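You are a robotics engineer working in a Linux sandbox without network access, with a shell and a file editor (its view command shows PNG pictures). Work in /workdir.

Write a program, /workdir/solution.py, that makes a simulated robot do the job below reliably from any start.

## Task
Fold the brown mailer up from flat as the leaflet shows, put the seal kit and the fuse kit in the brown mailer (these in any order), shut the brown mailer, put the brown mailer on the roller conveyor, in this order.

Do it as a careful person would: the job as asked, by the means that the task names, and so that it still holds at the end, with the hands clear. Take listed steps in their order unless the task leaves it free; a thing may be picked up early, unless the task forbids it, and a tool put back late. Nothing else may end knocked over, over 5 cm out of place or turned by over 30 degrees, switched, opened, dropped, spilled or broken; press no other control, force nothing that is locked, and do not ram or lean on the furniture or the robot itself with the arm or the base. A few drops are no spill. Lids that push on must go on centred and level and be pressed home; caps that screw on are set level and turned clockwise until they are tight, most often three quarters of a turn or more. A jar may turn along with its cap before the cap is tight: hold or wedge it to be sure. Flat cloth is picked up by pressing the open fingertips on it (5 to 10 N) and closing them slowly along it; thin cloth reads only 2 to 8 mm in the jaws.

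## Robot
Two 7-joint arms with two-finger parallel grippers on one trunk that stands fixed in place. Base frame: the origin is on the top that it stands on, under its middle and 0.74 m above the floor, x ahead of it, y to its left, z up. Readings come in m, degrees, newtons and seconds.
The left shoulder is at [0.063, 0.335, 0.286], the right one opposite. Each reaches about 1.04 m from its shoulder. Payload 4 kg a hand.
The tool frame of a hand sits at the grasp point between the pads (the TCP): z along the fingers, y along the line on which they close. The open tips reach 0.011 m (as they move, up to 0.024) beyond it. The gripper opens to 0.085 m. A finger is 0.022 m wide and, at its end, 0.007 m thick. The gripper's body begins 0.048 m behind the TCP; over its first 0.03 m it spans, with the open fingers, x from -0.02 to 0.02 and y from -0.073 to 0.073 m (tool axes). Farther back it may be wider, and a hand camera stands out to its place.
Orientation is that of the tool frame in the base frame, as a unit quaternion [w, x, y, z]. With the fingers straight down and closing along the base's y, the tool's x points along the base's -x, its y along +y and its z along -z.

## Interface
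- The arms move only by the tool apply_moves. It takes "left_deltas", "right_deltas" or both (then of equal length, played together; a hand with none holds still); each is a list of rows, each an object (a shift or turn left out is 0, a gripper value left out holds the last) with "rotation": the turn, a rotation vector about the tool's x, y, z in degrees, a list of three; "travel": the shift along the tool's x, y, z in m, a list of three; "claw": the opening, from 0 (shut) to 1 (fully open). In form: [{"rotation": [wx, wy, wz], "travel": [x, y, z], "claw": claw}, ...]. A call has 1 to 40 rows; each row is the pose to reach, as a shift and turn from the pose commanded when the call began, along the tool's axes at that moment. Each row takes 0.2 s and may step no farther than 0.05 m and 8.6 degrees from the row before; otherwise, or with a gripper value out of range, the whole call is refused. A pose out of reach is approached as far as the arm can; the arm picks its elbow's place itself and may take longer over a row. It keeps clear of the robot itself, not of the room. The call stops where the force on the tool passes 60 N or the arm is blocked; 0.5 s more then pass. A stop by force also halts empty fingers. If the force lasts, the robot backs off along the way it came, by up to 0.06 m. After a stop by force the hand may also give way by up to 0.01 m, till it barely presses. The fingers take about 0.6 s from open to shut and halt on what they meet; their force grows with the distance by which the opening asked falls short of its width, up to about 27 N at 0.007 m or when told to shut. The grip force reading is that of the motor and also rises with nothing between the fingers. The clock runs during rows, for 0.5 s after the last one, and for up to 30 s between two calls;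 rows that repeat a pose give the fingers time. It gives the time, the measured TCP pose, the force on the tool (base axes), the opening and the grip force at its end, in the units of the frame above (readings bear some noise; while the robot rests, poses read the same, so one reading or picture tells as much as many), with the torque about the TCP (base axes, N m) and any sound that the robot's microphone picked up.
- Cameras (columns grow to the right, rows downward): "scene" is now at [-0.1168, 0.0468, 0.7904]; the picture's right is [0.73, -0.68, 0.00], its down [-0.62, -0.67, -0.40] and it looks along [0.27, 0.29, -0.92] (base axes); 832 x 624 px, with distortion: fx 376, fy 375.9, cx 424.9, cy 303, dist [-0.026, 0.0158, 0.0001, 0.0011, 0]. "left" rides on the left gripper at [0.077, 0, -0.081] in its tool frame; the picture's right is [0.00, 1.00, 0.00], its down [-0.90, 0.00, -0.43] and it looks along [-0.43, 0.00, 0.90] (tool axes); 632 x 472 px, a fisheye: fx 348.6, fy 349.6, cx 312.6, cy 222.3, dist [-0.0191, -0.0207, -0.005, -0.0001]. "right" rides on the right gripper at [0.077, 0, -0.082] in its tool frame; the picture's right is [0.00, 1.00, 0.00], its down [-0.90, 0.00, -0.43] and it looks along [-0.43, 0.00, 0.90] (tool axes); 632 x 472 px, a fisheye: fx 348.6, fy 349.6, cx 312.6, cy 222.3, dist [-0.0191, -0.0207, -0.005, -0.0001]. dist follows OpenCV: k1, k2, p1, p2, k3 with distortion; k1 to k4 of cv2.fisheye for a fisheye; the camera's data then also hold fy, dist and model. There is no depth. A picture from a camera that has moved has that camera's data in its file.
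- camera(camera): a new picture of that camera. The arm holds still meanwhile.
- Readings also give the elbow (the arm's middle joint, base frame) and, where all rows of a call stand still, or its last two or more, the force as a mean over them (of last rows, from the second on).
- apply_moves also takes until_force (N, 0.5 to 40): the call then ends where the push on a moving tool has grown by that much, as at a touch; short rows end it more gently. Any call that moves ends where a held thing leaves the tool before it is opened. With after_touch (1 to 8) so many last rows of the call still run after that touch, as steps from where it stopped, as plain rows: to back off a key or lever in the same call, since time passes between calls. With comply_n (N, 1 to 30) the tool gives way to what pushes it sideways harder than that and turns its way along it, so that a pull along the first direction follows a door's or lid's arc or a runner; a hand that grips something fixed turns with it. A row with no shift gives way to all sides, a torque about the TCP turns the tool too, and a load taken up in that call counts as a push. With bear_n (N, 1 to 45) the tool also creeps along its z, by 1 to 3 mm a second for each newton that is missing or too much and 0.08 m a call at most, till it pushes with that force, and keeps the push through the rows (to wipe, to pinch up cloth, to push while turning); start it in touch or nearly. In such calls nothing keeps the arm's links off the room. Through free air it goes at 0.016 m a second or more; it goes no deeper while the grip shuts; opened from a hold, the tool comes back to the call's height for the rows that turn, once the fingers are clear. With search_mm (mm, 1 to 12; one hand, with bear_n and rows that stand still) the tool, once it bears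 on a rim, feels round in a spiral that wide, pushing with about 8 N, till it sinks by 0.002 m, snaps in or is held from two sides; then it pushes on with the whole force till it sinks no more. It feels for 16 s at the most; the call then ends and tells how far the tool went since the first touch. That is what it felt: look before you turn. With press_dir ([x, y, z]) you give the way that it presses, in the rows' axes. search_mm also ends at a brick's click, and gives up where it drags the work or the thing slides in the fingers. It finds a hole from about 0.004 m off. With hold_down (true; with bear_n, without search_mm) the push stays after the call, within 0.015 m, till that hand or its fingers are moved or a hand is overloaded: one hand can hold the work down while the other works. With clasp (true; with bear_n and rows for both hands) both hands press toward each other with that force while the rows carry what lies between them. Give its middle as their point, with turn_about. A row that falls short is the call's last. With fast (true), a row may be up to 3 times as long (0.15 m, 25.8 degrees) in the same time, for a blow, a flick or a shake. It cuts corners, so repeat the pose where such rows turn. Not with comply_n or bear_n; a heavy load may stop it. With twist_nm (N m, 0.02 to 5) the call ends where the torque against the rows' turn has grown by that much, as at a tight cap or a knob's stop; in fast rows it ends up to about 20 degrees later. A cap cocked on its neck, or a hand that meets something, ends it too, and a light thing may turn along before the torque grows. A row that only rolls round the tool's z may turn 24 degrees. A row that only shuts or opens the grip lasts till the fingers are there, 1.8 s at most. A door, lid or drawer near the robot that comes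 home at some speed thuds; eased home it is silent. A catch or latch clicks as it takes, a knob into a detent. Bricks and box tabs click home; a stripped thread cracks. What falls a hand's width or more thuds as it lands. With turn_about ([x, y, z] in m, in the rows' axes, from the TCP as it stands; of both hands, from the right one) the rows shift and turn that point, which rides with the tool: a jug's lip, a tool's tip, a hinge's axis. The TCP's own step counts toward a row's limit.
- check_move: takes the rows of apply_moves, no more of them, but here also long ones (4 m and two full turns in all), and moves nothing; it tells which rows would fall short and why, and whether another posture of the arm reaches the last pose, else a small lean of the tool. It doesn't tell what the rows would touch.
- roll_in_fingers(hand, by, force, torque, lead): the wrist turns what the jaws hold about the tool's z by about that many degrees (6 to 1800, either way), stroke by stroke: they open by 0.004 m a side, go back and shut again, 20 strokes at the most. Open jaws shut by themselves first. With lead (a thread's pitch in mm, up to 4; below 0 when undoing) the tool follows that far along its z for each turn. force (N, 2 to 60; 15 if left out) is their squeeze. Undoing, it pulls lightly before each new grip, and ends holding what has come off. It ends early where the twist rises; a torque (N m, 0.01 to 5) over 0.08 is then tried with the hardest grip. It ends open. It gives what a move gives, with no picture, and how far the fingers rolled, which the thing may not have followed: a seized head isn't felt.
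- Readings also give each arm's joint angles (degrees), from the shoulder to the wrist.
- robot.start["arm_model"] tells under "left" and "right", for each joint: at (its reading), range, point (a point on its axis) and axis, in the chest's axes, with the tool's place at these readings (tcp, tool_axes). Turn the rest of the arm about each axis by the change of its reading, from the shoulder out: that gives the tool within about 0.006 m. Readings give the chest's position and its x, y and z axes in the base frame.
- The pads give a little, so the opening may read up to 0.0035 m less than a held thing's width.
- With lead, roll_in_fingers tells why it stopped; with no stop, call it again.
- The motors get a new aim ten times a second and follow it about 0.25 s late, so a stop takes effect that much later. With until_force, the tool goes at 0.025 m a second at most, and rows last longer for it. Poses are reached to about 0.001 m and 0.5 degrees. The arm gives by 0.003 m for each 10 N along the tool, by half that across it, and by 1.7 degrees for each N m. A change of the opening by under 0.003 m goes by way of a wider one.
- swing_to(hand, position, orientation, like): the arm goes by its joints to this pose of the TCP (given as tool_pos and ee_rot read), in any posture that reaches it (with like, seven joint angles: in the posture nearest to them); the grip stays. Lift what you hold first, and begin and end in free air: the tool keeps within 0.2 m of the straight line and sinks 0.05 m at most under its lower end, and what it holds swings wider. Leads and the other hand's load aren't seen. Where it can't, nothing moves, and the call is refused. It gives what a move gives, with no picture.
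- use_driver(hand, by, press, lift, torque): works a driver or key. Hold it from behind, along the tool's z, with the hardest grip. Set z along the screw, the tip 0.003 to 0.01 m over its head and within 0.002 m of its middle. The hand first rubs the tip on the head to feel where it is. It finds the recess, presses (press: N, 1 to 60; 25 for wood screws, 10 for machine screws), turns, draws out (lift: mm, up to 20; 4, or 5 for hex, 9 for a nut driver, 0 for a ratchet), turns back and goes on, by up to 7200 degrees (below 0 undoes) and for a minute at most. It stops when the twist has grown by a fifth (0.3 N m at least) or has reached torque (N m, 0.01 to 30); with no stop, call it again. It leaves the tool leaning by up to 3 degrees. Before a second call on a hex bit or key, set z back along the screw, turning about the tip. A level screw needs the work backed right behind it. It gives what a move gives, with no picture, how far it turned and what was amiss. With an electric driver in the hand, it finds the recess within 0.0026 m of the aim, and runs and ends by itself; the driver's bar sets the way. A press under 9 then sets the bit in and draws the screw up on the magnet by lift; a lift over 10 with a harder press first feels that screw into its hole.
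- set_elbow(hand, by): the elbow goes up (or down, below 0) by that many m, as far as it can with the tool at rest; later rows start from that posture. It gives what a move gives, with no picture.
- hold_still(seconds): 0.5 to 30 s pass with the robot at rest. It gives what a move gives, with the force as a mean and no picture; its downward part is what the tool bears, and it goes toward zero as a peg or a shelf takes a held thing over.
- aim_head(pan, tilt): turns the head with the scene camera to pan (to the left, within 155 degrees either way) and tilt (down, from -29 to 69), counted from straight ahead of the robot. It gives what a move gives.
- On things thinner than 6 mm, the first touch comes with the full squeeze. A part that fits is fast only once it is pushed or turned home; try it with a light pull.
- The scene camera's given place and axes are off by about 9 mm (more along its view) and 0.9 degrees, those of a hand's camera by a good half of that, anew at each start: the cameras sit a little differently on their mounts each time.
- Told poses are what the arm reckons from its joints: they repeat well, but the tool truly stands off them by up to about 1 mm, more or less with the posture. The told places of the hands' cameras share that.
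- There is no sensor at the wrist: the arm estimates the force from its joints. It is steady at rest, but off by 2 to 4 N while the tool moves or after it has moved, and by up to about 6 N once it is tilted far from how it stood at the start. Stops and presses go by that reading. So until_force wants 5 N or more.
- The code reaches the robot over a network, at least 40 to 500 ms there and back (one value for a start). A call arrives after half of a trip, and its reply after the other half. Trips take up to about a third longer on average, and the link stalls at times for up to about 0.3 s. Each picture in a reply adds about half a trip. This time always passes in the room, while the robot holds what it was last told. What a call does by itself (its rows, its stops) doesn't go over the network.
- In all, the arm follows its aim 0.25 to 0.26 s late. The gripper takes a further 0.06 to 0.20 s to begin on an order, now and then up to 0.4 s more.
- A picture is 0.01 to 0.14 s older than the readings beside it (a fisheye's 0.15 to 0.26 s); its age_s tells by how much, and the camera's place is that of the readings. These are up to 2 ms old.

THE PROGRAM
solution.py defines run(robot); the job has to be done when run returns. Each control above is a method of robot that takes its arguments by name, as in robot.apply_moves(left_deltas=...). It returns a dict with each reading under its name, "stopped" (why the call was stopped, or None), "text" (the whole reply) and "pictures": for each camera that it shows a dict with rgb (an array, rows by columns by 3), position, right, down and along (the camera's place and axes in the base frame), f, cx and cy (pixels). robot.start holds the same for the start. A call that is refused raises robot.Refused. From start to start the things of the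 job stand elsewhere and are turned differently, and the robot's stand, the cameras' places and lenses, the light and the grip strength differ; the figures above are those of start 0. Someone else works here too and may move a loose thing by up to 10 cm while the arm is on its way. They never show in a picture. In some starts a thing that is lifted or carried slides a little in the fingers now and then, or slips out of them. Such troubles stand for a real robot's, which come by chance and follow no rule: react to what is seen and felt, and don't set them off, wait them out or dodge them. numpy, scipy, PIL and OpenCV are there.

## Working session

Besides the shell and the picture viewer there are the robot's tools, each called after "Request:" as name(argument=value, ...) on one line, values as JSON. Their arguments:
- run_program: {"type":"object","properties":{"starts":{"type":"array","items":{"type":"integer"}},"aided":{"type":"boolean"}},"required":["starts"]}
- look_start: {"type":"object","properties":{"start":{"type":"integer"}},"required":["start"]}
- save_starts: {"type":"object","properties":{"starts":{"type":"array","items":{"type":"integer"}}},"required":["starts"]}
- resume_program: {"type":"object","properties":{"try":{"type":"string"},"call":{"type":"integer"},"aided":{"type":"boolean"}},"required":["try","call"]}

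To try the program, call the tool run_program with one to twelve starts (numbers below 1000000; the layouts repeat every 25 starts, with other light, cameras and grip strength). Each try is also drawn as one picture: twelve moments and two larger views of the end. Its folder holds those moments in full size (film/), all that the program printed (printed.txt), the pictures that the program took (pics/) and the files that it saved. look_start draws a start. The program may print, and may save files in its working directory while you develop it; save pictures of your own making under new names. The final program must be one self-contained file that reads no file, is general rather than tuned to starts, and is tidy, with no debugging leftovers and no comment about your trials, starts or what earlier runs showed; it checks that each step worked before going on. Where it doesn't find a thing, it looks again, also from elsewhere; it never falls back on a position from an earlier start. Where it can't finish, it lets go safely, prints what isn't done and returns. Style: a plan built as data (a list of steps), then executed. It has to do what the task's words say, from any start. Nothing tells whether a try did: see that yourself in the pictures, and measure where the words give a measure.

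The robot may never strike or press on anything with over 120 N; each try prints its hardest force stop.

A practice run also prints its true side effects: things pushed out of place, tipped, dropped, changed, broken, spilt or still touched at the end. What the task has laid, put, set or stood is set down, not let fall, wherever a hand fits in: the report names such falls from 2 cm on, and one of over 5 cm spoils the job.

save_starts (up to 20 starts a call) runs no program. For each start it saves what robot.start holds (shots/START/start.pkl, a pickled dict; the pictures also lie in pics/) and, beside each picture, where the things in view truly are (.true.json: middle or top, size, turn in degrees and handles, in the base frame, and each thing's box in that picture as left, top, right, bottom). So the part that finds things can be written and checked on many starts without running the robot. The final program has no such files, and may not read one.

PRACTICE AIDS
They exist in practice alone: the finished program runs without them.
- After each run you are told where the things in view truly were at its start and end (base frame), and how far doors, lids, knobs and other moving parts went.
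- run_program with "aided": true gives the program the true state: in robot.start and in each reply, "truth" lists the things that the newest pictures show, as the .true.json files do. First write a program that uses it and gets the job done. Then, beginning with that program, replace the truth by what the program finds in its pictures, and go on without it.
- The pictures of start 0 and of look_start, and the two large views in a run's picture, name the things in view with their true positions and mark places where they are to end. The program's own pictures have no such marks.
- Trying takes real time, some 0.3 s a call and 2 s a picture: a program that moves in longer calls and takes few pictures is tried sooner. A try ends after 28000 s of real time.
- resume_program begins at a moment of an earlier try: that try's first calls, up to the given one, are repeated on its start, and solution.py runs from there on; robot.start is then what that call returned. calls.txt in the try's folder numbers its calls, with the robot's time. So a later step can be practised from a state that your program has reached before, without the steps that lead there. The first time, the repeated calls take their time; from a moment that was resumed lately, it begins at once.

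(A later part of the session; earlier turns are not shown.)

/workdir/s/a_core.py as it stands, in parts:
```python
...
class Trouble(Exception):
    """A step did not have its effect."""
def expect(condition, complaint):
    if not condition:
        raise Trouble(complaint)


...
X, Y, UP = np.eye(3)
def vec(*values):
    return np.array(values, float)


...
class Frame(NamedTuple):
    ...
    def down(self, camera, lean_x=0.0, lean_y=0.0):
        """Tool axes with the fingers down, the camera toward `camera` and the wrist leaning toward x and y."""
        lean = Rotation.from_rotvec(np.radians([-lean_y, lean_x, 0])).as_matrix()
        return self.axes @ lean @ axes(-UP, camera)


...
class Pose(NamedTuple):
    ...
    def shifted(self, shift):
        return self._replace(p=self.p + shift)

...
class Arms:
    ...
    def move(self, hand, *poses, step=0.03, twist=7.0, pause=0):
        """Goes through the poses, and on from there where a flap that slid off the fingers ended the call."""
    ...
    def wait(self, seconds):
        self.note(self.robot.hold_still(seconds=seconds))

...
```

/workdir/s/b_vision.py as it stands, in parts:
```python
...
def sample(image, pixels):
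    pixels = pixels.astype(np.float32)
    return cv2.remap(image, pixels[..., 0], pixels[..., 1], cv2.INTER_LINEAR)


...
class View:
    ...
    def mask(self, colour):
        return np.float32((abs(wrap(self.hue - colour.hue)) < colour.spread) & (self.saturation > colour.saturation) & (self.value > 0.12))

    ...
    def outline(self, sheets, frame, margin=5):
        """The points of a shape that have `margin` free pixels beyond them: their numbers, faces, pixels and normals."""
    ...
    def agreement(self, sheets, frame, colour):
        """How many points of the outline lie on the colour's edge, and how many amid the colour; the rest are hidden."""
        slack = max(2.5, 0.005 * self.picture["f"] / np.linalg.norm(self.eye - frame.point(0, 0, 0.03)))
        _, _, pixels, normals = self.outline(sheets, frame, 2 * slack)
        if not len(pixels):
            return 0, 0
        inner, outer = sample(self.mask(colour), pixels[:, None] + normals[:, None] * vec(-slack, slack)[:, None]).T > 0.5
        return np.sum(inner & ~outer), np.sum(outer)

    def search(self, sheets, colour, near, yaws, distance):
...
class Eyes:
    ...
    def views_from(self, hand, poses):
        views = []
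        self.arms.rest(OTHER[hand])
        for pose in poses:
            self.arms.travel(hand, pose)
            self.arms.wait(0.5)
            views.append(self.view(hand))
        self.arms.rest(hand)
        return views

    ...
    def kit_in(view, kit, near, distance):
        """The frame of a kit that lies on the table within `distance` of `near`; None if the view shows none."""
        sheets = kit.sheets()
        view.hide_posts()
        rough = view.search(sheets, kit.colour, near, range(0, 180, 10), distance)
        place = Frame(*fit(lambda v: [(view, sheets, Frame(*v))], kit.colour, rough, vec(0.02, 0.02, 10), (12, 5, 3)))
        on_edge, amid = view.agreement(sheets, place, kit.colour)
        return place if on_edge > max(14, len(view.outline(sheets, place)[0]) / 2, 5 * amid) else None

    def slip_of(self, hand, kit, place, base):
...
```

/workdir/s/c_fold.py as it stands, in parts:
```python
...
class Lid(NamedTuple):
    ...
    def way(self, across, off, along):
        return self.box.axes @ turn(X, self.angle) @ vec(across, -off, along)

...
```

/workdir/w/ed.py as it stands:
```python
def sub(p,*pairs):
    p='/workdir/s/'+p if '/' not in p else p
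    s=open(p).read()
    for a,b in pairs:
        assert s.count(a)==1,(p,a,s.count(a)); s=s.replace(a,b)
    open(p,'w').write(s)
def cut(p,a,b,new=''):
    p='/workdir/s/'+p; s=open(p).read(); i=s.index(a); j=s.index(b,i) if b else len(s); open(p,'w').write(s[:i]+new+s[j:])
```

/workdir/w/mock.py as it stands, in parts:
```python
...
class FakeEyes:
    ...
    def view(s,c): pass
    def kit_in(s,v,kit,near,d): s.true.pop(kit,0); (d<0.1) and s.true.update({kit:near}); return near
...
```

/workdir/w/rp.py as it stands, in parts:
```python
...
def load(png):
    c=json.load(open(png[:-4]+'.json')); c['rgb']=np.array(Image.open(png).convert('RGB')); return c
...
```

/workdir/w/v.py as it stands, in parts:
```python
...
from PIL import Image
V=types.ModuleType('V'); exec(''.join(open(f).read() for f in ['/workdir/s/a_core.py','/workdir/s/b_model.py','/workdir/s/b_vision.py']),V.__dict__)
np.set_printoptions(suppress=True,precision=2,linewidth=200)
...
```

```bash
cd /workdir/w; cat > ks2.py <<'EOF'
import pickle,numpy as np
R=pickle.load(open('kitstat.pkl','rb'))
rows=[]
for run,o in R:
    if isinstance(o,str): print(run,o); continue
    for f,k,pl,n,n2,a,b,c,amid in o: rows.append((run,f,k,np.round(pl,3),n,n2,a,b,c,amid))
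print(len(rows))
def ok(x,n,amid): return x>max(14,n/2,5*amid)
for cam in ('scene','hand'):
    sel=[r for r in rows if ('scene' in r[1])==(cam=='scene')]
    for nm,i in (('old',6),('two',7),('match',8)):
        print(cam,nm,np.histogram([r[i]/max(r[4],1) for r in sel],np.arange(0,1.11,.1))[0])
for r in rows:
    if 0.3<r[7]/max(r[4],1)<0.8 or (r[7]>=.8*r[4] and r[6]<0.6*r[4] and r[4]>0): print(r)
EOF
python3 ks2.py | head -90
```

```text
1892
scene old [ 0  0  2  4  0  0 19 39 65 15  0]
scene two [ 0  0  2  4  0  0  0 27 45 55 11]
scene match [ 0  0  0  1  5  0  3 48 60 26  1]
hand old [1379   30   29   26   42   31   75   74   61    1    0]
hand two [1373   29   23   24   36   31   12   15   26  115   64]
hand match [1376   28   50   16   23   26    9   10    5   18  187]
('044_start100', '076_left.png', 'seal kit', array([  0.235,  -0.342, 180.035]), 50, 50, 14, 16, 15, 9)
('044_start100', '107_left.png', 'fuse kit', array([ 0.156, -0.076, 66.951]), 44, 44, 19, 22, 20, 6)
('044_start100', '126_left.png', 'fuse kit', array([ 0.205, -0.257, 89.942]), 44, 44, 16, 22, 19, 7)
('044_start100', '594_left.png', 'fuse kit', array([ 1.8500e-01, -5.0000e-03,  9.0047e+01]), 44, 44, 32, 33, 34, 8)
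('044_start100', '620_left.png', 'seal kit', array([2.1000e-01, 1.9000e-02, 9.0934e+01]), 50, 50, 27, 27, 27, 21)
('044_start101', '076_left.png', 'seal kit', array([ 0.167, -0.345, 18.553]), 42, 40, 14, 14, 14, 20)
('044_start101', '107_left.png', 'fuse kit', array([ 0.207, -0.275, 90.516]), 44, 44, 21, 22, 19, 6)
('044_start101', '588_left.png', 'fuse kit', array([1.71000e-01, 3.00000e-03, 1.06646e+02]), 44, 44, 16, 19, 10, 25)
('044_start101', '614_left.png', 'seal kit', array([0.195, 0.   , 0.746]), 50, 50, 29, 36, 36, 10)
('044_start102', '070_left.png', 'seal kit', array([1.00000e-01, 1.06000e-01, 1.53631e+02]), 50, 50, 20, 21, 23, 5)
('044_start102', '077_left.png', 'fuse kit', array([0.57 , 0.336, 0.142]), 44, 44, 21, 22, 23, 7)
('044_start102', '107_right.png', 'seal kit', array([  0.584,   0.162, 108.066]), 50, 50, 16, 16, 12, 19)
('044_start103', '048_scene.png', 'fuse kit', array([1.83000e-01, 6.00000e-02, 1.41051e+02]), 44, 44, 29, 33, 29, 0)
('044_start103', '049_scene.png', 'fuse kit', array([1.83000e-01, 6.00000e-02, 1.40988e+02]), 44, 44, 29, 33, 29, 0)
('044_start103', '050_scene.png', 'fuse kit', array([1.83000e-01, 6.00000e-02, 1.41098e+02]), 44, 44, 29, 32, 29, 0)
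('044_start103', '079_left.png', 'fuse kit', array([ 0.591,  0.338, 63.799]), 44, 44, 18, 19, 10, 11)
('044_start103', '128_right.png', 'seal kit', array([ 0.587,  0.199, 89.916]), 50, 50, 18, 21, 29, 24)
('044_start103', '134_right.png', 'fuse kit', array([ 0.582,  0.324, 90.175]), 32, 28, 19, 27, 32, 0)
('044_start103', '808_left.png', 'seal kit', array([  0.279,   0.191, 135.553]), 50, 50, 27, 30, 30, 16)
('044_start103', '825_right.png', 'seal kit', array([ 0.268,  0.187, 47.992]), 50, 50, 23, 32, 31, 9)
('044_start104', '046_scene.png', 'fuse kit', array([ 0.205, -0.206, 17.143]), 44, 44, 35, 35, 35, 0)
('044_start104', '047_scene.png', 'fuse kit', array([ 0.205, -0.206, 17.191]), 44, 44, 35, 35, 35, 0)
('044_start104', '048_scene.png', 'fuse kit', array([ 0.205, -0.206, 17.188]), 44, 44, 35, 35, 35, 0)
('044_start104', '077_left.png', 'fuse kit', array([ 0.221, -0.339,  0.56 ]), 44, 44, 19, 20, 18, 7)
('044_start104', '102_left.png', 'seal kit', array([ 2.30000e-02, -1.11000e-01,  1.12548e+02]), 46, 34, 28, 33, 46, 0)
('044_start104', '108_left.png', 'seal kit', array([ 0.174, -0.111, 42.652]), 50, 50, 22, 22, 13, 10)
('044_start104', '126_left.png', 'seal kit', array([ 0.216, -0.278, 89.982]), 50, 50, 22, 23, 22, 8)
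('044_start104', '607_left.png', 'fuse kit', array([1.8700e-01, 2.3000e-02, 8.9882e+01]), 44, 44, 19, 22, 20, 10)
('044_start104', '633_left.png', 'seal kit', array([1.86000e-01, 1.80000e-02, 1.70311e+02]), 50, 50, 19, 23, 13, 14)
('044_start107', '108_left.png', 'fuse kit', array([ 0.184, -0.254, 89.783]), 44, 44, 21, 21, 21, 8)
('044_start107', '108_left.png', 'seal kit', array([ 0.198, -0.346, -2.055]), 50, 50, 20, 25, 23, 3)
('044_start107', '115_left.png', 'seal kit', array([ 0.215, -0.347,  0.812]), 50, 50, 25, 36, 36, 0)
('044_start107', '589_left.png', 'fuse kit', array([1.9000e-01, 2.4000e-02, 9.0308e+01]), 44, 44, 17, 19, 19, 11)
('044_start107', '615_left.png', 'seal kit', array([ 0.197, -0.009,  0.231]), 50, 50, 26, 27, 30, 21)
('044_start112', '046_scene.png', 'fuse kit', array([ 0.192, -0.097, 29.479]), 44, 44, 35, 35, 35, 0)
('044_start112', '047_scene.png', 'fuse kit', array([ 0.192, -0.097, 29.626]), 44, 44, 35, 35, 35, 0)
('044_start112', '048_scene.png', 'fuse kit', array([ 0.192, -0.097, 29.213]), 44, 44, 35, 35, 35, 0)
('044_start112', '070_left.png', 'fuse kit', array([ 0.19 , -0.098, 31.202]), 44, 44, 22, 23, 23, 0)
('044_start112', '076_left.png', 'seal kit', array([  0.218,  -0.346, 156.039]), 50, 50, 23, 23, 10, 13)
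('044_start112', '107_left.png', 'fuse kit', array([  0.215,  -0.263, 145.835]), 44, 44, 16, 18, 6, 4)
('044_start112', '107_left.png', 'seal kit', array([ 0.214, -0.367, -0.721]), 50, 50, 17, 18, 20, 12)
('044_start112', '588_left.png', 'fuse kit', array([1.62000e-01, 1.80000e-02, 1.80267e+02]), 44, 44, 22, 22, 26, 18)
('044_start112', '634_right.png', 'seal kit', array([ 0.208, -0.336, 90.035]), 50, 50, 22, 24, 21, 8)
('044_start112', '653_left.png', 'seal kit', array([ 0.197, -0.012, -0.298]), 50, 50, 34, 36, 36, 12)
('044_start119', '046_scene.png', 'fuse kit', array([1.6100e-01, 6.3000e-02, 1.0513e+02]), 44, 44, 33, 35, 35, 0)
('044_start119', '047_scene.png', 'fuse kit', array([1.62000e-01, 6.30000e-02, 1.04933e+02]), 44, 44, 33, 35, 35, 0)
('044_start119', '048_scene.png', 'fuse kit', array([1.62000e-01, 6.30000e-02, 1.04984e+02]), 44, 44, 33, 35, 35, 0)
('044_start119', '102_left.png', 'fuse kit', array([ 0.573,  0.321, 90.598]), 44, 44, 17, 23, 30, 14)
('044_start119', '154_left.png', 'fuse kit', array([ 0.579,  0.322, 88.948]), 44, 44, 11, 15, 14, 0)
('044_start119', '160_left.png', 'fuse kit', array([ 0.579,  0.326, 90.017]), 44, 44, 26, 35, 37, 0)
('044_start119', '756_left.png', 'seal kit', array([  0.558,   0.219, 180.318]), 31, 27, 7, 11, 16, 0)
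('044_start119', '761_left.png', 'fuse kit', array([  0.195,   0.257, 155.497]), 44, 44, 22, 24, 17, 16)
('044_start119', '787_left.png', 'seal kit', array([ 0.262,  0.177, 63.193]), 50, 50, 22, 24, 16, 24)
('044_start119', '804_right.png', 'seal kit', array([ 0.268,  0.186, 46.92 ]), 50, 50, 24, 32, 36, 9)
('044_start120', '077_left.png', 'seal kit', array([ 0.233, -0.336,  5.785]), 50, 50, 21, 21, 12, 9)
('044_start120', '108_left.png', 'fuse kit', array([ 0.148, -0.114, 32.95 ]), 44, 44, 27, 28, 14, 10)
('044_start120', '127_left.png', 'fuse kit', array([ 0.205, -0.255, 90.397]), 44, 44, 16, 22, 20, 5)
('044_start120', '621_left.png', 'seal kit', array([ 1.8000e-01, -2.1000e-02,  7.2829e+01]), 50, 50, 18, 20, 16, 25)
('044_start121', '046_scene.png', 'fuse kit', array([ 0.255, -0.267, 68.271]), 44, 44, 34, 34, 34, 0)
('044_start121', '047_scene.png', 'fuse kit', array([ 0.255, -0.267, 68.434]), 44, 44, 34, 34, 35, 0)
('044_start121', '047_scene.png', 'seal kit', array([  0.236,  -0.622, 117.613]), 50, 50, 16, 16, 22, 24)
('044_start121', '048_scene.png', 'fuse kit', array([ 0.255, -0.267, 68.295]), 44, 44, 34, 34, 35, 0)
('044_start121', '048_scene.png', 'seal kit', array([  0.233,  -0.617, 117.512]), 50, 50, 16, 16, 24, 24)
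('044_start121', '079_left.png', 'seal kit', array([ 2.05000e-01, -1.37000e-01,  1.61263e+02]), 35, 30, 11, 11, 10, 4)
('044_start121', '085_left.png', 'fuse kit', array([  0.22 ,  -0.339, 151.717]), 44, 44, 20, 20, 10, 8)
('044_start121', '618_left.png', 'fuse kit', array([ 1.8100e-01, -1.0000e-03,  8.8164e+01]), 44, 44, 24, 24, 25, 19)
('044_start121', '644_left.png', 'seal kit', array([ 1.940e-01,  1.000e-03, -1.831e+00]), 50, 50, 36, 36, 35, 12)
('044_start122', '070_left.png', 'fuse kit', array([ 1.7000e-01, -1.1800e-01,  1.2849e+02]), 44, 44, 14, 17, 14, 4)
('044_start122', '077_left.png', 'seal kit', array([ 0.174, -0.351, 17.729]), 45, 43, 21, 22, 15, 17)
('044_start122', '130_left.png', 'fuse kit', array([ 0.191, -0.259,  0.345]), 44, 44, 22, 28, 29, 14)
('044_start122', '588_left.png', 'fuse kit', array([1.6400e-01, 4.0000e-03, 1.7465e+01]), 44, 44, 23, 24, 15, 19)
('044_start122', '614_left.png', 'seal kit', array([ 0.201, -0.002, -1.219]), 50, 50, 36, 36, 34, 14)
('044_start124', '107_left.png', 'fuse kit', array([ 0.201, -0.257,  0.908]), 44, 44, 22, 23, 23, 10)
('044_start124', '577_left.png', 'fuse kit', array([ 1.7900e-01, -3.0000e-03,  8.3726e+01]), 44, 44, 18, 23, 14, 20)
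('044_start124', '603_left.png', 'seal kit', array([ 0.187,  0.004, -0.052]), 50, 50, 25, 25, 26, 12)
('049_start105', '048_scene.png', 'fuse kit', array([ 8.8000e-02, -1.9800e-01,  1.6695e+02]), 44, 44, 35, 35, 35, 0)
('049_start105', '049_scene.png', 'fuse kit', array([ 8.80000e-02, -1.98000e-01,  1.67024e+02]), 44, 44, 35, 35, 35, 0)
('049_start105', '050_scene.png', 'fuse kit', array([ 8.80000e-02, -1.98000e-01,  1.67049e+02]), 44, 44, 35, 35, 35, 0)
('049_start105', '079_left.png', 'fuse kit', array([  0.202,  -0.336, 157.69 ]), 44, 43, 15, 15, 11, 11)
('049_start105', '109_left.png', 'fuse kit', array([ 0.213, -0.356,  0.08 ]), 44, 44, 13, 15, 5, 14)
('049_start105', '109_left.png', 'seal kit', array([ 0.195, -0.257, 20.58 ]), 50, 50, 21, 22, 7, 15)
('049_start105', '617_left.png', 'seal kit', array([ 0.196, -0.   ,  0.966]), 50, 50, 26, 26, 26, 17)
('049_start106', '048_scene.png', 'fuse kit', array([ 0.131, -0.15 , 94.642]), 44, 44, 30, 34, 31, 0)
```

```bash
cd /workdir/w; cat > ks3.py <<'EOF'
exec(open('ks2.py').read().split("def ok")[0])
for r in rows:
    n,n2,a,b,c,amid=r[4:]
    o=a>max(14,n/2,5*amid); w=b>max(14,0.6*n,5*amid)
    if o!=w or (w and b<0.75*n and 'scene' not in r[1]): print(o,w,r)
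EOF
python3 ks3.py
```

```text
1892
True True ('044_start104', '102_left.png', 'seal kit', array([ 2.30000e-02, -1.11000e-01,  1.12548e+02]), 46, 34, 28, 33, 46, 0)
False True ('044_start107', '115_left.png', 'seal kit', array([ 0.215, -0.347,  0.812]), 50, 50, 25, 36, 36, 0)
False True ('049_start111', '071_right.png', 'fuse kit', array([ 0.107, -0.182, 89.187]), 44, 39, 21, 39, 44, 0)
False True ('049_start111', '092_right.png', 'fuse kit', array([ 0.107, -0.182, 89.351]), 44, 38, 21, 38, 43, 0)
False True ('049_start111', '112_right.png', 'fuse kit', array([ 0.107, -0.183, 89.231]), 44, 39, 21, 37, 44, 0)
False True ('049_start111', '132_right.png', 'fuse kit', array([ 0.107, -0.182, 89.304]), 44, 36, 19, 35, 44, 0)
False True ('049_start127', '112_right.png', 'fuse kit', array([ 0.58 ,  0.325, 89.37 ]), 28, 24, 14, 21, 28, 0)
```

```bash
cd /workdir; cat > w/e1.py <<'EOF'
from ed import sub
sub('b_vision.py',
("""        inner, outer = sample(self.mask(colour), pixels[:, None] + normals[:, None] * vec(-slack, slack)[:, None]).T > 0.5
        return np.sum(inner & ~outer), np.sum(outer)
""","""        deep, shallow, outer = sample(self.mask(colour), pixels[:, None] + normals[:, None] * slack * vec(-1, -0.5, 1)[:, None]).T > 0.5
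        return np.sum((deep | shallow) & ~outer), np.sum(outer)
"""),
("""        return place if on_edge > max(14, len(view.outline(sheets, place)[0]) / 2, 5 * amid) else None
""","""        return place if on_edge > max(14, 0.6 * len(view.outline(sheets, place)[0]), 5 * amid) else None

    def kit_below(self, hand, kit, near, distance):
        \"\"\"Looks for a kit with the hand that hovers over it and, if that shows none, once more from lower down.\"\"\"
        for drop in (0, 0.035):
            self.arms.move(hand, self.arms.aim[hand].shifted(-drop * UP))
            self.arms.wait(0.5)
            if place := self.kit_in(self.view(hand), kit, near, distance):
                return place
        raise Trouble(f"the {kit.name} does not lie where it should")
"""))
sub('d_pack.py',
("""        arms.wait(0.5)
        expect(place := eyes.kit_in(eyes.view(way.hand), kit, way.start, 0.13), f"the {kit.name} is not where it was")
""","""        place = eyes.kit_below(way.hand, kit, way.start, 0.13)
"""),
("""        arms.wait(0.5)
        expect(place := eyes.kit_in(eyes.view(hand), kit, target, 0.03), f"the {kit.name} does not lie where it was put")
        eyes.kits[kit] = place
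""","""        eyes.kits[kit] = eyes.kit_below(hand, kit, target, 0.03)
"""))
EOF
cd w; python3 e1.py; cd ..; cat s/c_fold.py; cat w/mock.py | head -80
```

```text
# ---------------------------------------------------------------- folding

# Card keeps about 0.6 of a fold that is held for a while, so each crease is taken well beyond its place.
CREASE_SECONDS = 15
ROLL_Y = -0.015
LID_GIVE = 0.004
LEDGE_CLAW = 0.55
LEDGE_OFFSET = OPENING / 2 * LEDGE_CLAW + FINGER_THICKNESS / 2


def on_panel(lengths, angles):
    """Reach, height and slope at the end of a chain of panels, on the outer face of the last one."""
    slopes = np.cumsum(angles)
    reach, height = sum(polar(slope, length) for length, slope in zip(lengths, slopes))
    down, out = polar(slopes[-1], CARD / 2)
    return reach + out, CARD / 2 + height - down, slopes[-1]


def hold(arms, eyes, hand, pose, force=35):
    """Sets the fingertips on the mailer in this pose and leaves them pressing there."""
    above = pose.shifted(0.009 * UP)
    arms.travel(hand, above.backed(0.1))
    arms.move(hand, above.backed(0.07))
    eyes.confirm(hand)
    touched_early = arms.feel(hand, above, 8)
    expect(not touched_early and arms.feel(hand, above.shifted(-0.022 * UP)), "the holding hand did not land where it should")
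    arms.bear(hand, force)
    eyes.confirm(hand)


class Flap:
    """A flat flap that one hand lifts off the table: it lies along -y of `hinge` and is `length` long.

    The first finger to touch it is the one toward `first` times x of `hinge`.
    """

    def __init__(self, arms, hand, hinge, length, first=1):
        self.arms, self.hand, self.hinge, self.length, self.first = arms, hand, hinge, length, first
        self.tool = hinge.down(-Y)

    def finger(self, which, reach, height, lean=0.0, roll=0.0, yaw=0.0):
        """The pose that has the leading edge of a fingertip (first +1, second -1, 0 between them) at this spot."""
        across, offset = self.hinge.way(1, 0, 0), which * self.first * LEDGE_OFFSET
        tool = turn(across, lean) @ turn(self.hinge.way(0, -1, 0), self.first * roll) @ turn(UP, self.first * yaw) @ self.tool
        return tip_at(self.hinge.point(offset, -reach, height), tool, LEDGE_CLAW,
                      -FINGER_HALF_WIDTH, offset * np.sign(self.tool[:, 1] @ across))

    def get_under(self):
        """One fingertip pushes on the cut edge and raises it by friction; the other slips in below."""
        arms, hand, edge = self.arms, self.hand, self.length
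        arms.travel(hand, self.finger(1, edge + 0.008, 0.08, yaw=6))
        low = arms.sound_table(hand, arms.aim[hand])
        beside = self.finger(1, edge + 0.008, low, yaw=6)
        arms.move(hand, beside, beside)
        if arms.feel(hand, self.finger(1, edge - 0.007, low, yaw=6), 5, step=0.001):
            self.hinge = self.hinge.child(0, (arms.measured(hand).p - beside.p) @ self.hinge.way(0, 1, 0) - 0.006)
        edge -= 0.0038
        arms.move(hand, self.finger(1, edge, low, yaw=6), step=0.003, pause=1)
        arms.move(hand, self.finger(1, edge, low + 0.0095, roll=9, yaw=6), self.finger(1, edge, low + 0.0095, roll=9),
                  self.finger(-1, edge, low + 0.001, roll=9, yaw=-6), step=0.002, twist=2)

    def lifting(self, reach, height, lean, progress, depth):
        """A pose with the second finger `depth` under the edge; the hand comes square as `progress` goes to 1."""
        left = 1 - min(1.0, progress)
        return self.finger(-1, reach - 0.003 * left, height, lean, 9 * left, -6 * left).backed(-depth)


def raise_front_wall(arms, eyes, hand):
    """Lifts the wall by its edge and folds it over."""
    box = eyes.box
    flap = Flap(arms, hand, box.child(0, -FLOOR_Y), WALL)

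    def pushing(angle):
        return flap.finger(0, *on_panel([0.047], [angle])[:2], lean=22)

    hold(arms, eyes, OTHER[hand], tip_at(box.point(0, 0.025, CARD), box.down(Y, 0, 11), 1.0), 30)
    flap.get_under()
    arms.move(hand, *[flap.lifting(*(polar(a, WALL) + vec(0, CARD / 2)), min(22, 0.6 * (a - 10)), (a - 10) / 30, 0.009)
                      for a in range(20, 71, 10)], step=0.004, twist=3)
    arms.move(hand, *map(pushing, np.linspace(80, 157, 12)))
    arms.wait(CREASE_SECONDS)
    arms.move(hand, *map(pushing, np.linspace(150, 70, 8)), pushing(70).shifted(0.08 * UP))


def raise_back_wall(arms, eyes, hand):
    """Lifts the wall by the far end of the lid, lets it sink back, and then folds it over from low behind."""
    box = eyes.box
    flap = Flap(arms, hand, box.child(0, FLOOR_Y, 180), WALL + LID + TUCK - 0.0003)

    def lifting(angle, depth):
        reach, height, slope = on_panel((WALL, LID, TUCK), (angle, min(0.42 * angle, 13), min(0.12 * angle, 3)))
        lean = min(1.2 * slope, 35)
        if slope < 90 - lean:
            return flap.lifting(reach, height + CARD / 2, lean, slope / 16, depth)
        return flap.lifting(*(vec(reach, height) - polar(slope, depth)), lean, 1, 0)

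    def pushing(angle, radius=0.046):
        reach, height, _ = on_panel([radius], [angle])
        tool = turn(flap.hinge.way(1, 0, 0), np.interp(angle, (60, 150), (43, 35))) @ flap.tool
        return tip_at(flap.hinge.point(0, -reach, height), tool, 0, -FINGER_HALF_WIDTH)

    hold(arms, eyes, OTHER[hand], tip_at(box.point(0, -0.018, CARD), box.down(-Y, 0, -15), 1.0), 30)
    if eyes.folds.get("back", 0) < 30:
        flap.get_under()
        arms.move(hand, *[lifting(a, 0.011 + 0.0001 * a) for a in (4, 8, 12, 16, 20, 25, 30, 35, *np.linspace(40, 98, 9))],
                  step=0.02, twist=3)
        arms.move(hand, *[lifting(a, 0.02) for a in np.linspace(90, 20, 8)])
    else:
        arms.travel(hand, pushing(15, 0.25))
    arms.move(hand, pushing(20, 0.22), pushing(7, 0.17), pushing(28), step=0.015)
    arms.move(hand, *map(pushing, np.linspace(32, 166, 28)))
    arms.wait(CREASE_SECONDS)
    arms.move(hand, *map(pushing, np.linspace(160, 55, 10)), pushing(25, 0.06), pushing(8, 0.17), pushing(15, 0.25), pushing(40, 0.31))


def floor_hold(box, side, away, lean):
    """The pose that holds the floor down, `away` from its middle, while the other hand works at one end."""
    return tip_at(box.point(-away * side, 0.01, CARD), box.down(-side * X - 0.75 * Y, -lean * side, 4), 0)


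def fold_ears(arms, eyes, hand, side):
    """Swings the two ears of one end inward, pushing low down with the shut fingers."""
    box = eyes.box

    def at(x, y, z):
        return tip_at(box.point(side * x, y, z), box.down(-Y, side * 44, np.interp(y, (-0.06, 0.02), (10, 0))), 0)

    def pushing(wall, angle):
        cos, sin = polar(angle)
        off = CARD / 2 + 0.005 * abs(sin) + FINGER_HALF_WIDTH * abs(cos)
        return at(EAR_X + 0.039 * cos + off * sin, wall * (FLOOR_Y - 0.039 * sin + off * cos), 0.009)

    hold(arms, eyes, OTHER[hand], floor_hold(box, side, 0.02, 0))
    arms.travel(hand, at(0.15, -0.04, 0.1))
    for wall in (-1, 1):
        arms.move(hand, at(0.152, wall * 0.06, 0.02), at(0.15, wall * 0.106, 0.015), at(0.117, wall * 0.106, 0.009))
        arms.move(hand, *[pushing(wall, a) for a in np.linspace(-20, 155, 22)], pause=15)
        arms.move(hand, *[pushing(wall, a) for a in np.linspace(155, 70, 8)], at(0.14, 0, 0.02))
    arms.move(hand, at(0.15, 0, 0.1))


def raise_side(arms, box, hand, side):
    """Stands the outer wall up against the ears and breaks the two creases at its top."""
    length = SIDE_WALL + RIM + INNER_WALL + 0.002
    flap = Flap(arms, hand, box.child(side * FLOOR_X, 0, 90 * side), length, -side)
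    flap.get_under()
    arms.move(hand, *[flap.lifting(*(polar(a, length) + vec(0, CARD / 2)), min(a / 2, 15), a / 20, 0.012)
                      for a in (8, 12, 16, 20, 30, 40, 50, 60, 70)], step=0.008, twist=3)
    folds = ((80, 0, 0.047), (90, 0, 0.047), (93, 10, 0.047), (93, 25, 0.047), (93, 45, 0.047), (93, 60, 0.04),
             (93, 70, 0.03), (93, 80, 0.022), (93, 90, 0.018))
    arms.move(hand, *[flap.finger(0, *on_panel((SIDE_WALL, RIM, out), (wall, top / 2, top / 2))[:2], lean=15)
                      for wall, top, out in folds], step=0.005, pause=2)
    pose = arms.aim[hand]
    arms.move(hand, *[pose.shifted(box.way(side * x, 0, z)) for x, z in ((0, 0.04), (0.03, 0.06), (0.09, 0.06))], step=0.01)


def roll_side(arms, box, hand, side, half_rolled):
    """With the jaws astride the wall, stands it up, combs the inner wall down and pinches it against the outer one."""
    outside = FLOOR_X + CARD / 2

    def astride(x, z, lean, gap, back=0.0):
        tool = box.down(Y, lean * side)
        inner = np.sign(tool[:, 1] @ box.way(-side, 0, 0))
        return tip_at(box.point(side * x, ROLL_Y, z), tool, gap / OPENING, 0, inner * (gap / 2 + back))

    def folding(wall, top, out, clear=0.0):
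        reach, height, slope = on_panel((SIDE_WALL, RIM, out), (wall, top / 2, top / 2))
        return astride(FLOOR_X + reach + clear, height + clear, 15, 0.06, np.interp(slope, (150, 180), (FINGER_THICKNESS, 0)))

    if half_rolled:
        arms.travel(hand, astride(0.08, 0.082, 35, 0.075).backed(0.05))
        arms.move(hand, astride(0.08, 0.082, 35, 0.075), astride(0.078, 0.078, 35, 0.058), astride(0.066, 0.072, 25, 0.05), step=0.005)
    else:
        arms.travel(hand, folding(45, 50, 0.04, 0.04))
        arms.move(hand, folding(45, 50, 0.04), folding(60, 60, 0.04), folding(75, 70, 0.035), folding(88, 80, 0.03), step=0.008)
    comb = ((0.06, 0.064, 15, 0.105), (0.062, 0.06, 14, 0.094), (0.062, 0.054, 9, 0.09), (0.06, 0.044, 4, outside),
            (0.059, 0.034, 0, outside), (0.058, 0.014, 0, outside))
    arms.move(hand, *[astride(x, z, lean, outer - x) for x, z, lean, outer in comb], step=0.003)
    for stage, gap in enumerate((0.024, 0.016, 0.008, 0, 0, 0, 0)):
        held = max(min(gap + 0.004, arms.width(hand)), DOUBLE_WALL)
        arms.move(hand, astride(outside - held, 0.015 + 0.001 * stage, 0, held).opened(gap / OPENING), step=0.003, pause=2)
        if not gap and arms.width(hand) < 0.013:
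            break
    expect(0.007 < arms.width(hand) < 0.013, "the inner wall did not come down against the outer one")


def latch_side(arms, box, hand, side):
    """Strokes the pinched inner wall down, and presses on its rim, till the tabs click into the floor."""
    tool = box.down(Y)

    def astride(z, gap):
        middle = box.point(side * (FLOOR_X + CARD / 2 - DOUBLE_WALL / 2), ROLL_Y, z)
        return tip_at(middle, tool, DOUBLE_WALL / OPENING).opened(gap / OPENING)

    def on_rim(z):
        return tip_at(box.point(side * 0.0805, ROLL_Y, z), tool, 0)

    for _ in range(3):
        arms.move(hand, astride(0.009, 0), step=0.002, pause=2)
        arms.move(hand, astride(0.009, 0.005), astride(0.007, 0.005), astride(0.007, 0.008), step=0.001, pause=3)
        arms.move(hand, astride(0.012, 0.03), pause=2)
        arms.move(hand, astride(0.085, 0.03))
        arms.move(hand, on_rim(0.085), pause=2)
        arms.move(hand, on_rim(0.066), on_rim(0.051), step=0.003, pause=2)
        arms.move(hand, on_rim(0.085))
        if arms.sounds.count("click") >= 2:
            return
        arms.move(hand, astride(0.085, 0.05), pause=1)
        arms.move(hand, astride(0.018, 0.05), astride(0.018, 0), pause=4)
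    raise Trouble("the tabs did not click home")


def fold_side(arms, eyes, hand, side):
    """Makes the double wall at one end."""
    hold(arms, eyes, OTHER[hand], floor_hold(eyes.box, side, 0.04, 6))
    outer, rim, inner = (eyes.folds.get((panel, side), 0) for panel in ("outer", "rim", "inner"))
    half_rolled = outer > 30 and rim + inner > 70
    if not half_rolled:
        raise_side(arms, arms.crept(eyes.box), hand, side)
    roll_side(arms, arms.crept(eyes.box), hand, side, half_rolled)
    latch_side(arms, arms.crept(eyes.box), hand, side)


class Lid(NamedTuple):
    """The lid's axes when it is `angle` forward of upright: across it, off its inner face, and along it."""
    box: Frame
    angle: float

    @staticmethod
    def seen_by(eyes):
        return Lid(eyes.box, eyes.folds["back"] + eyes.folds["lid"] - 90)

    def way(self, across, off, along):
        return self.box.axes @ turn(X, self.angle) @ vec(across, -off, along)

    def point(self, across, off, along):
        return self.box.point(0, FLOOR_Y + 0.001, CARD / 2 + WALL) + self.way(across, off, along)

    def from_side(self, side, out, off, along, gap, back=0.0):
        """The pose astride an end of the lid, with a spot of the fingertip before it, `back` behind its pad, at this place.

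        `out` counts from the wing's crease, `off` from the lid's middle plane and `along` from the lid's own crease.
        """
        cos, sin = polar(35)
        tool = axes(-self.way(side * cos, 0, sin), self.way(side * sin, 0, -cos))
        front = np.sign(tool[:, 1] @ self.way(0, 1, 0))
        return tip_at(self.point(side * (WING_X + out), off, along), tool, gap / OPENING, -FINGER_HALF_WIDTH, front * (gap / 2 + back))


def crease_tuck(arms, eyes, hand, side):
    """While the other hand pinches the lid by one end, the shut fingers swing the tuck flap round."""
    lid, holder, tool = Lid.seen_by(eyes), OTHER[hand], eyes.box.down(Y, 0, 20)

    def astride(out, gap):
        return lid.from_side(side, out, gap / 2, 0.062, gap)

    def swinging(angle, radius=0.04):
        out, off = polar(angle, radius) + polar(angle - 90, CARD / 2)
        edge = np.interp(angle, (70, 110), (-FINGER_HALF_WIDTH, FINGER_HALF_WIDTH))
        return tip_at(lid.point(side * 0.025, off, LID + out), tool, 0, edge)

    arms.travel(holder, astride(0.08, 0.05))
    eyes.confirm(holder)
    arms.move(holder, astride(-0.019, 0.05), step=0.015)
    arms.move(holder, astride(-0.019, CARD).opened(0), pause=4)
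    expect(0.001 < arms.width(holder) < 0.005, "the lid is not between the fingers")
    arms.travel(hand, swinging(-15, 0.09))
    arms.move(hand, swinging(-25), step=0.015)
    arms.move(hand, *map(swinging, np.linspace(3, 132, 20)), step=0.005, pause=14)
    arms.move(hand, *map(swinging, np.linspace(125, 50, 8)), swinging(30, 0.09))
    arms.move(holder, astride(-0.019, 0.04), pause=2)
    arms.move(holder, astride(0.08, 0.04), step=0.015)


def crease_wing(arms, eyes, hand, side):
    """One finger swings the wing round, allowing for the lid's give; then the jaws press it back toward the lid."""
    box, lid = eyes.box, Lid.seen_by(eyes)

    def pose(out, off, gap, back=0.0, give=0.0):
        return lid._replace(angle=lid.angle + give).from_side(side, out, off, 0.042, gap, back)

    def swinging(angle):
        out, off = polar(angle, np.interp(angle, (0, 100), (0.038, 0.032))) + polar(angle - 90, CARD / 2)
        return pose(out, off, np.interp(angle, (0, 90), (0.005, 0.06)), np.interp(angle, (60, 120), (FINGER_THICKNESS, 0)),
                    np.interp(angle, (0, 30, 60, 90, 130), (10, 20, 22, 14, 5)))

    hold(arms, eyes, OTHER[hand], tip_at(box.point(-0.035 * side, -0.016, CARD), box.down(-side * X + 0.2 * Y, -7 * side, -2), 0))
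    arms.travel(hand, pose(0.11, -0.026, 0.005))
    arms.move(hand, pose(0.038, -0.026, 0.005), step=0.015)
    arms.move(hand, *map(swinging, np.linspace(0, 135, 24)), pose(-0.033, 0.02, 0.03), step=0.005)
    arms.move(hand, pose(-0.033, 0.0105, 0.012), step=0.003, pause=20)
    arms.move(hand, pose(-0.033, 0.06, 0.08), step=0.006, pause=2)
    arms.move(hand, pose(0.06, 0.06, 0.08), step=0.015)


def shut_lid(arms, eyes, hand, side):
    """While the other hand holds the rim at one end, one finger pushes the lid over and the other guides the tuck flap in."""
    box, lid, across = eyes.box, Lid.seen_by(eyes), -side * 0.012

    def jaws(lean):
        tool = box.down(-side * X, 0, lean)
        return tool, np.sign(tool[:, 1] @ box.way(0, 1, 0))

    def pushing(angle, along, gap=OPENING):
        tool, rear = jaws(np.clip(-angle, 0, 25))
        return tip_at(Lid(box, angle).point(across, -CARD / 2, along), tool, gap / OPENING, 0, rear * gap / 2)

    def tucking(angle, tuck, radius, lean):
        now, (tool, rear) = Lid(box, angle), jaws(lean)
        out, off = polar(tuck, radius) + polar(tuck - 90, CARD / 2)
        gap = (off + CARD / 2 - LID_GIVE) / (rear * tool[:, 1] @ now.way(0, -1, 0))
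        return tip_at(now.point(across, off, LID + out), tool, gap / OPENING, 0, -rear * gap / 2)

    start = min(lid.angle, 50) - 14
    arms.travel(hand, pushing(start, 0.088).backed(0.09))
    on_rim = tip_at(box.point(side * 0.0845, -0.01, 0.0625), box.down(side * X, 29 * side, 24), 0, -FINGER_HALF_WIDTH)
    hold(arms, eyes, OTHER[hand], on_rim, 20)
    arms.move(hand, pushing(start, 0.088))
    arms.move(hand, *[pushing(a, 0.088) for a in np.linspace(start, 56, 22)], step=0.008)
    arms.move(hand, pushing(56, 0.088, 0.05), pause=1)
    for fold in ((56, 55, 0.034, 0), (57, 75, 0.034, 0), (58, 95, 0.033, -3), (58, 114, 0.031, -5), (63, 112, 0.029, -5),
                 (69, 106, 0.026, -5)):
        arms.move(hand, tucking(*fold), step=0.003, pause=2)
    for push in ((77, 0.052, 0.075), (82, 0.07, 0.06), (87, 0.075, 0.052), (92, 0.075, 0.052)):
        arms.move(hand, pushing(*push), step=0.004, pause=1)
    arms.let_go()
    arms.wait(8)
    arms.move(hand, arms.aim[hand].shifted(0.06 * UP), step=0.01)
import sys,types,json,glob,traceback,itertools,numpy as np
from scipy.spatial.transform import Rotation as Rot
S=types.ModuleType('S')
for f in sorted(glob.glob('/workdir/s/[a-e]_*.py')): exec(compile(open(f).read(),f,'exec'),S.__dict__)
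F=S.Frame; FAILS=[]
def soft(c,m):
    if not c and ('reach' in m or 'room' in m or 'no way' in m): FAILS.append(m)
S.expect=soft
LEAF={2:(0.442,-0.133,-93),3:(0.468,-0.208,-98),19:(0.475,-0.188,-95)}
def board(b,L):  # balls vs leaflet (local y away from the robot)
    f=F(*L); q=(b[:,:3]-f.point(0,0,0))@f.axes; u,x,z=q.T; x=x+0.0965
    t=np.clip(x*0.49+z*0.872,0,0.305); d=np.hypot(x-0.49*t,z-0.872*t); d=np.where((x>0)&(x<0.193)&(z<x*1.78)&(z<0.265),0,d)
    v=np.min(np.hypot(d,np.maximum(0,abs(u)-0.21))-b[:,3]); return v if v!=0 else -0.05
def boxdist(b,f,hx,hy,hz):
    q=(b[:,:3]-f.point(0,0,0))@f.axes; d=np.maximum(0,np.c_[abs(q[:,0])-hx,abs(q[:,1])-hy,q[:,2]-hz]); return np.min(np.linalg.norm(d,axis=1)-b[:,3])
def layout(s):
    T={}
    for f in glob.glob(f'/workdir/shots/{s}/pics/*.true.json'):
        J=json.load(open(f)); T.update({t['name']:t for t in (J['things'] if isinstance(J,dict) else J)})
    fr=lambda t:F(*t['centre'][:2],t['yaw'])
    return fr(T['brown mailer']),{k:fr(T[k.name]) for k in (S.FUSE_KIT,S.SEAL_KIT)},F(*T['roller conveyor']['top'][:2],0)
class FakeEyes:
    def __init__(s,m,box,kits): s.m=m; s.box=box; s.kits=dict(kits); s.true=dict(kits); s.folds={}; s.packed=set()
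    def take_stock(s,w): pass
    def find_mailer(s,expected=()): s.folds.update(expected); s.m.mailer(s.box); return s.box
    def confirm(s,h): pass
    def calibrate(s,n): pass
    def slip_of(s,*a): return 0
    def view(s,c): pass
    def kit_in(s,v,kit,near,d): s.true.pop(kit,0); (d<0.1) and s.true.update({kit:near}); return near
    def place_of(s,k): s.kits[k]=s.true[k]; return s.true[k]
    def is_packed(s,k): return k not in s.true
    def is_on_conveyor(s,p): return True
class Mock:
    Refused=RuntimeError
    def __init__(s,box,kits={},conv=None,leaf=None):
        s.P={h:S.Pose(F(*S.shoulder(h)[:2],25*S.SIGN[h]).point(.34,0,.34),F(0,0,25*S.SIGN[h]).down(S.X),0) for h in S.HANDS}; s.t=0; s.start=s.reply(); s.log={}; s.q={}; s.where={}
        s.leaf,s.conv=leaf,conv; s.eyes=FakeEyes(s,box,kits); s.arms=S.Arms(s)
    def reply(s,stop=None):
        r=dict(stopped=stop,time=s.t,text='',heard='click click')
        for h,p in s.P.items():
            x,y,z,w=Rot.from_matrix(p.axes).as_quat(); r.update({h+'_tool_pos':p.p,h+'_ee_rot':[w,x,y,z],h+'_width':max(.0097,p.claw*.085),h+'_force':[0,0,0]})
        return r
    def low(s,k,v,h=None):
        if v<s.log.get(k,9):
            s.log[k]=v
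            if v<0.006: s.where[k]=([f'{f.name}:{f.lineno}' for f in traceback.extract_stack() if '/s/' in f.filename and f.name not in('play','move','perform')][-2:],s.P[h].tip.round(3) if h else '')
    def mailer(s,box,folds=None,base=0):
        pts=S.placed(S.mailer_sheets(folds or s.eyes.folds),box).points+base*S.UP; b=np.c_[pts,np.zeros(len(pts))]
        if s.leaf: s.low('M.leaf',board(b,s.leaf))
        for k in s.eyes.true: s.low('M.kit',boxdist(b,s.eyes.true[k],k.length/2,k.width/2,0.017))
        if s.conv: s.low('M.conv',boxdist(b,s.conv,0.215,0.118,0.06))
        hi=pts[pts[:,2]>0.006]
        if len(hi): s.low('M.post',min(np.hypot(np.hypot(hi[:,0]-x,hi[:,1]-y),np.maximum(0,np.maximum(hi[:,2]-t,bo-hi[:,2]))).min()-r for x,y,r,bo,t in S.POSTS))
    def check(s,hs):
        B={}
        for h,p in s.P.items():
            f=S.posture(h,p)
            if f is None: s.low(h[0]+'.reach',-1,h); return
            B[h]=S.arm_balls(h,p,f[1],f[2])
            if h in hs:
                m=S.JOINT_LIMITS-abs(f[0])
                for j in (0,3,5,6): s.low(f'{h[0]}.J{j+1}',m[j]/1000,h)
                if h in s.q and abs(s.q[h]-f[0]).max()>100: s.low(h[0]+'.JUMP',-1,h)
                s.q[h]=f[0]; L=S.JOINT_LIMITS.copy(); S.JOINT_LIMITS+=999; s.low(h[0]+'.post',S.leeway(h,p),h); S.JOINT_LIMITS[:]=L
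                if s.leaf: s.low(h[0]+'.leaf',board(B[h],s.leaf),h)
                if p.tip[2]<0.06 and not (s.eyes.kits.keys()!=s.eyes.true.keys() and p.claw<0.01):
                    for k in s.eyes.kits: s.low(h[0]+'.kit',boxdist(B[h],s.eyes.kits[k],k.length/2,k.width/2,0.017),h)
        a,b=B.values(); s.low('arms',(np.linalg.norm(a[:,None,:3]-b[None,:,:3],axis=2)-a[:,None,3]-b[None,:,3]).min(),list(hs)[0])
    def apply_moves(s,left_deltas=None,right_deltas=None,until_force=None,**kw):
        D={h:d for h,d in (('left',left_deltas),('right',right_deltas)) if d}; P0=dict(s.P)
        for k in range(len(next(iter(D.values())))):
            for h,d in D.items():
                p=P0[h]; last=s.P[h]; s.P[h]=S.Pose(p.p+p.axes@d[k]['travel'],p.axes@Rot.from_rotvec(np.radians(d[k]['rotation'])).as_matrix(),d[k]['claw'])
                assert np.linalg.norm(s.P[h].p-last.p)<0.05 and np.linalg.norm(S.turn_between(last.axes,s.P[h].axes))<8.6,'row too long'
            s.t+=.2; s.check(D)
            if until_force and s.P[h].tip[2]<0.002: return s.reply('touch')
            if until_force and len(D)==2 and abs(s.P[h].p[1])>0.3 and s.P[h].tip[2]<0.085: return s.reply('touch')
        if kw.get('bear_n')==8: d=0.6*(s.P[h].p-P0[h].p); b=s.eyes.box; s.eyes.box=F(b.x+d[0],b.y+d[1],b.yaw)
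        return s.reply()
```

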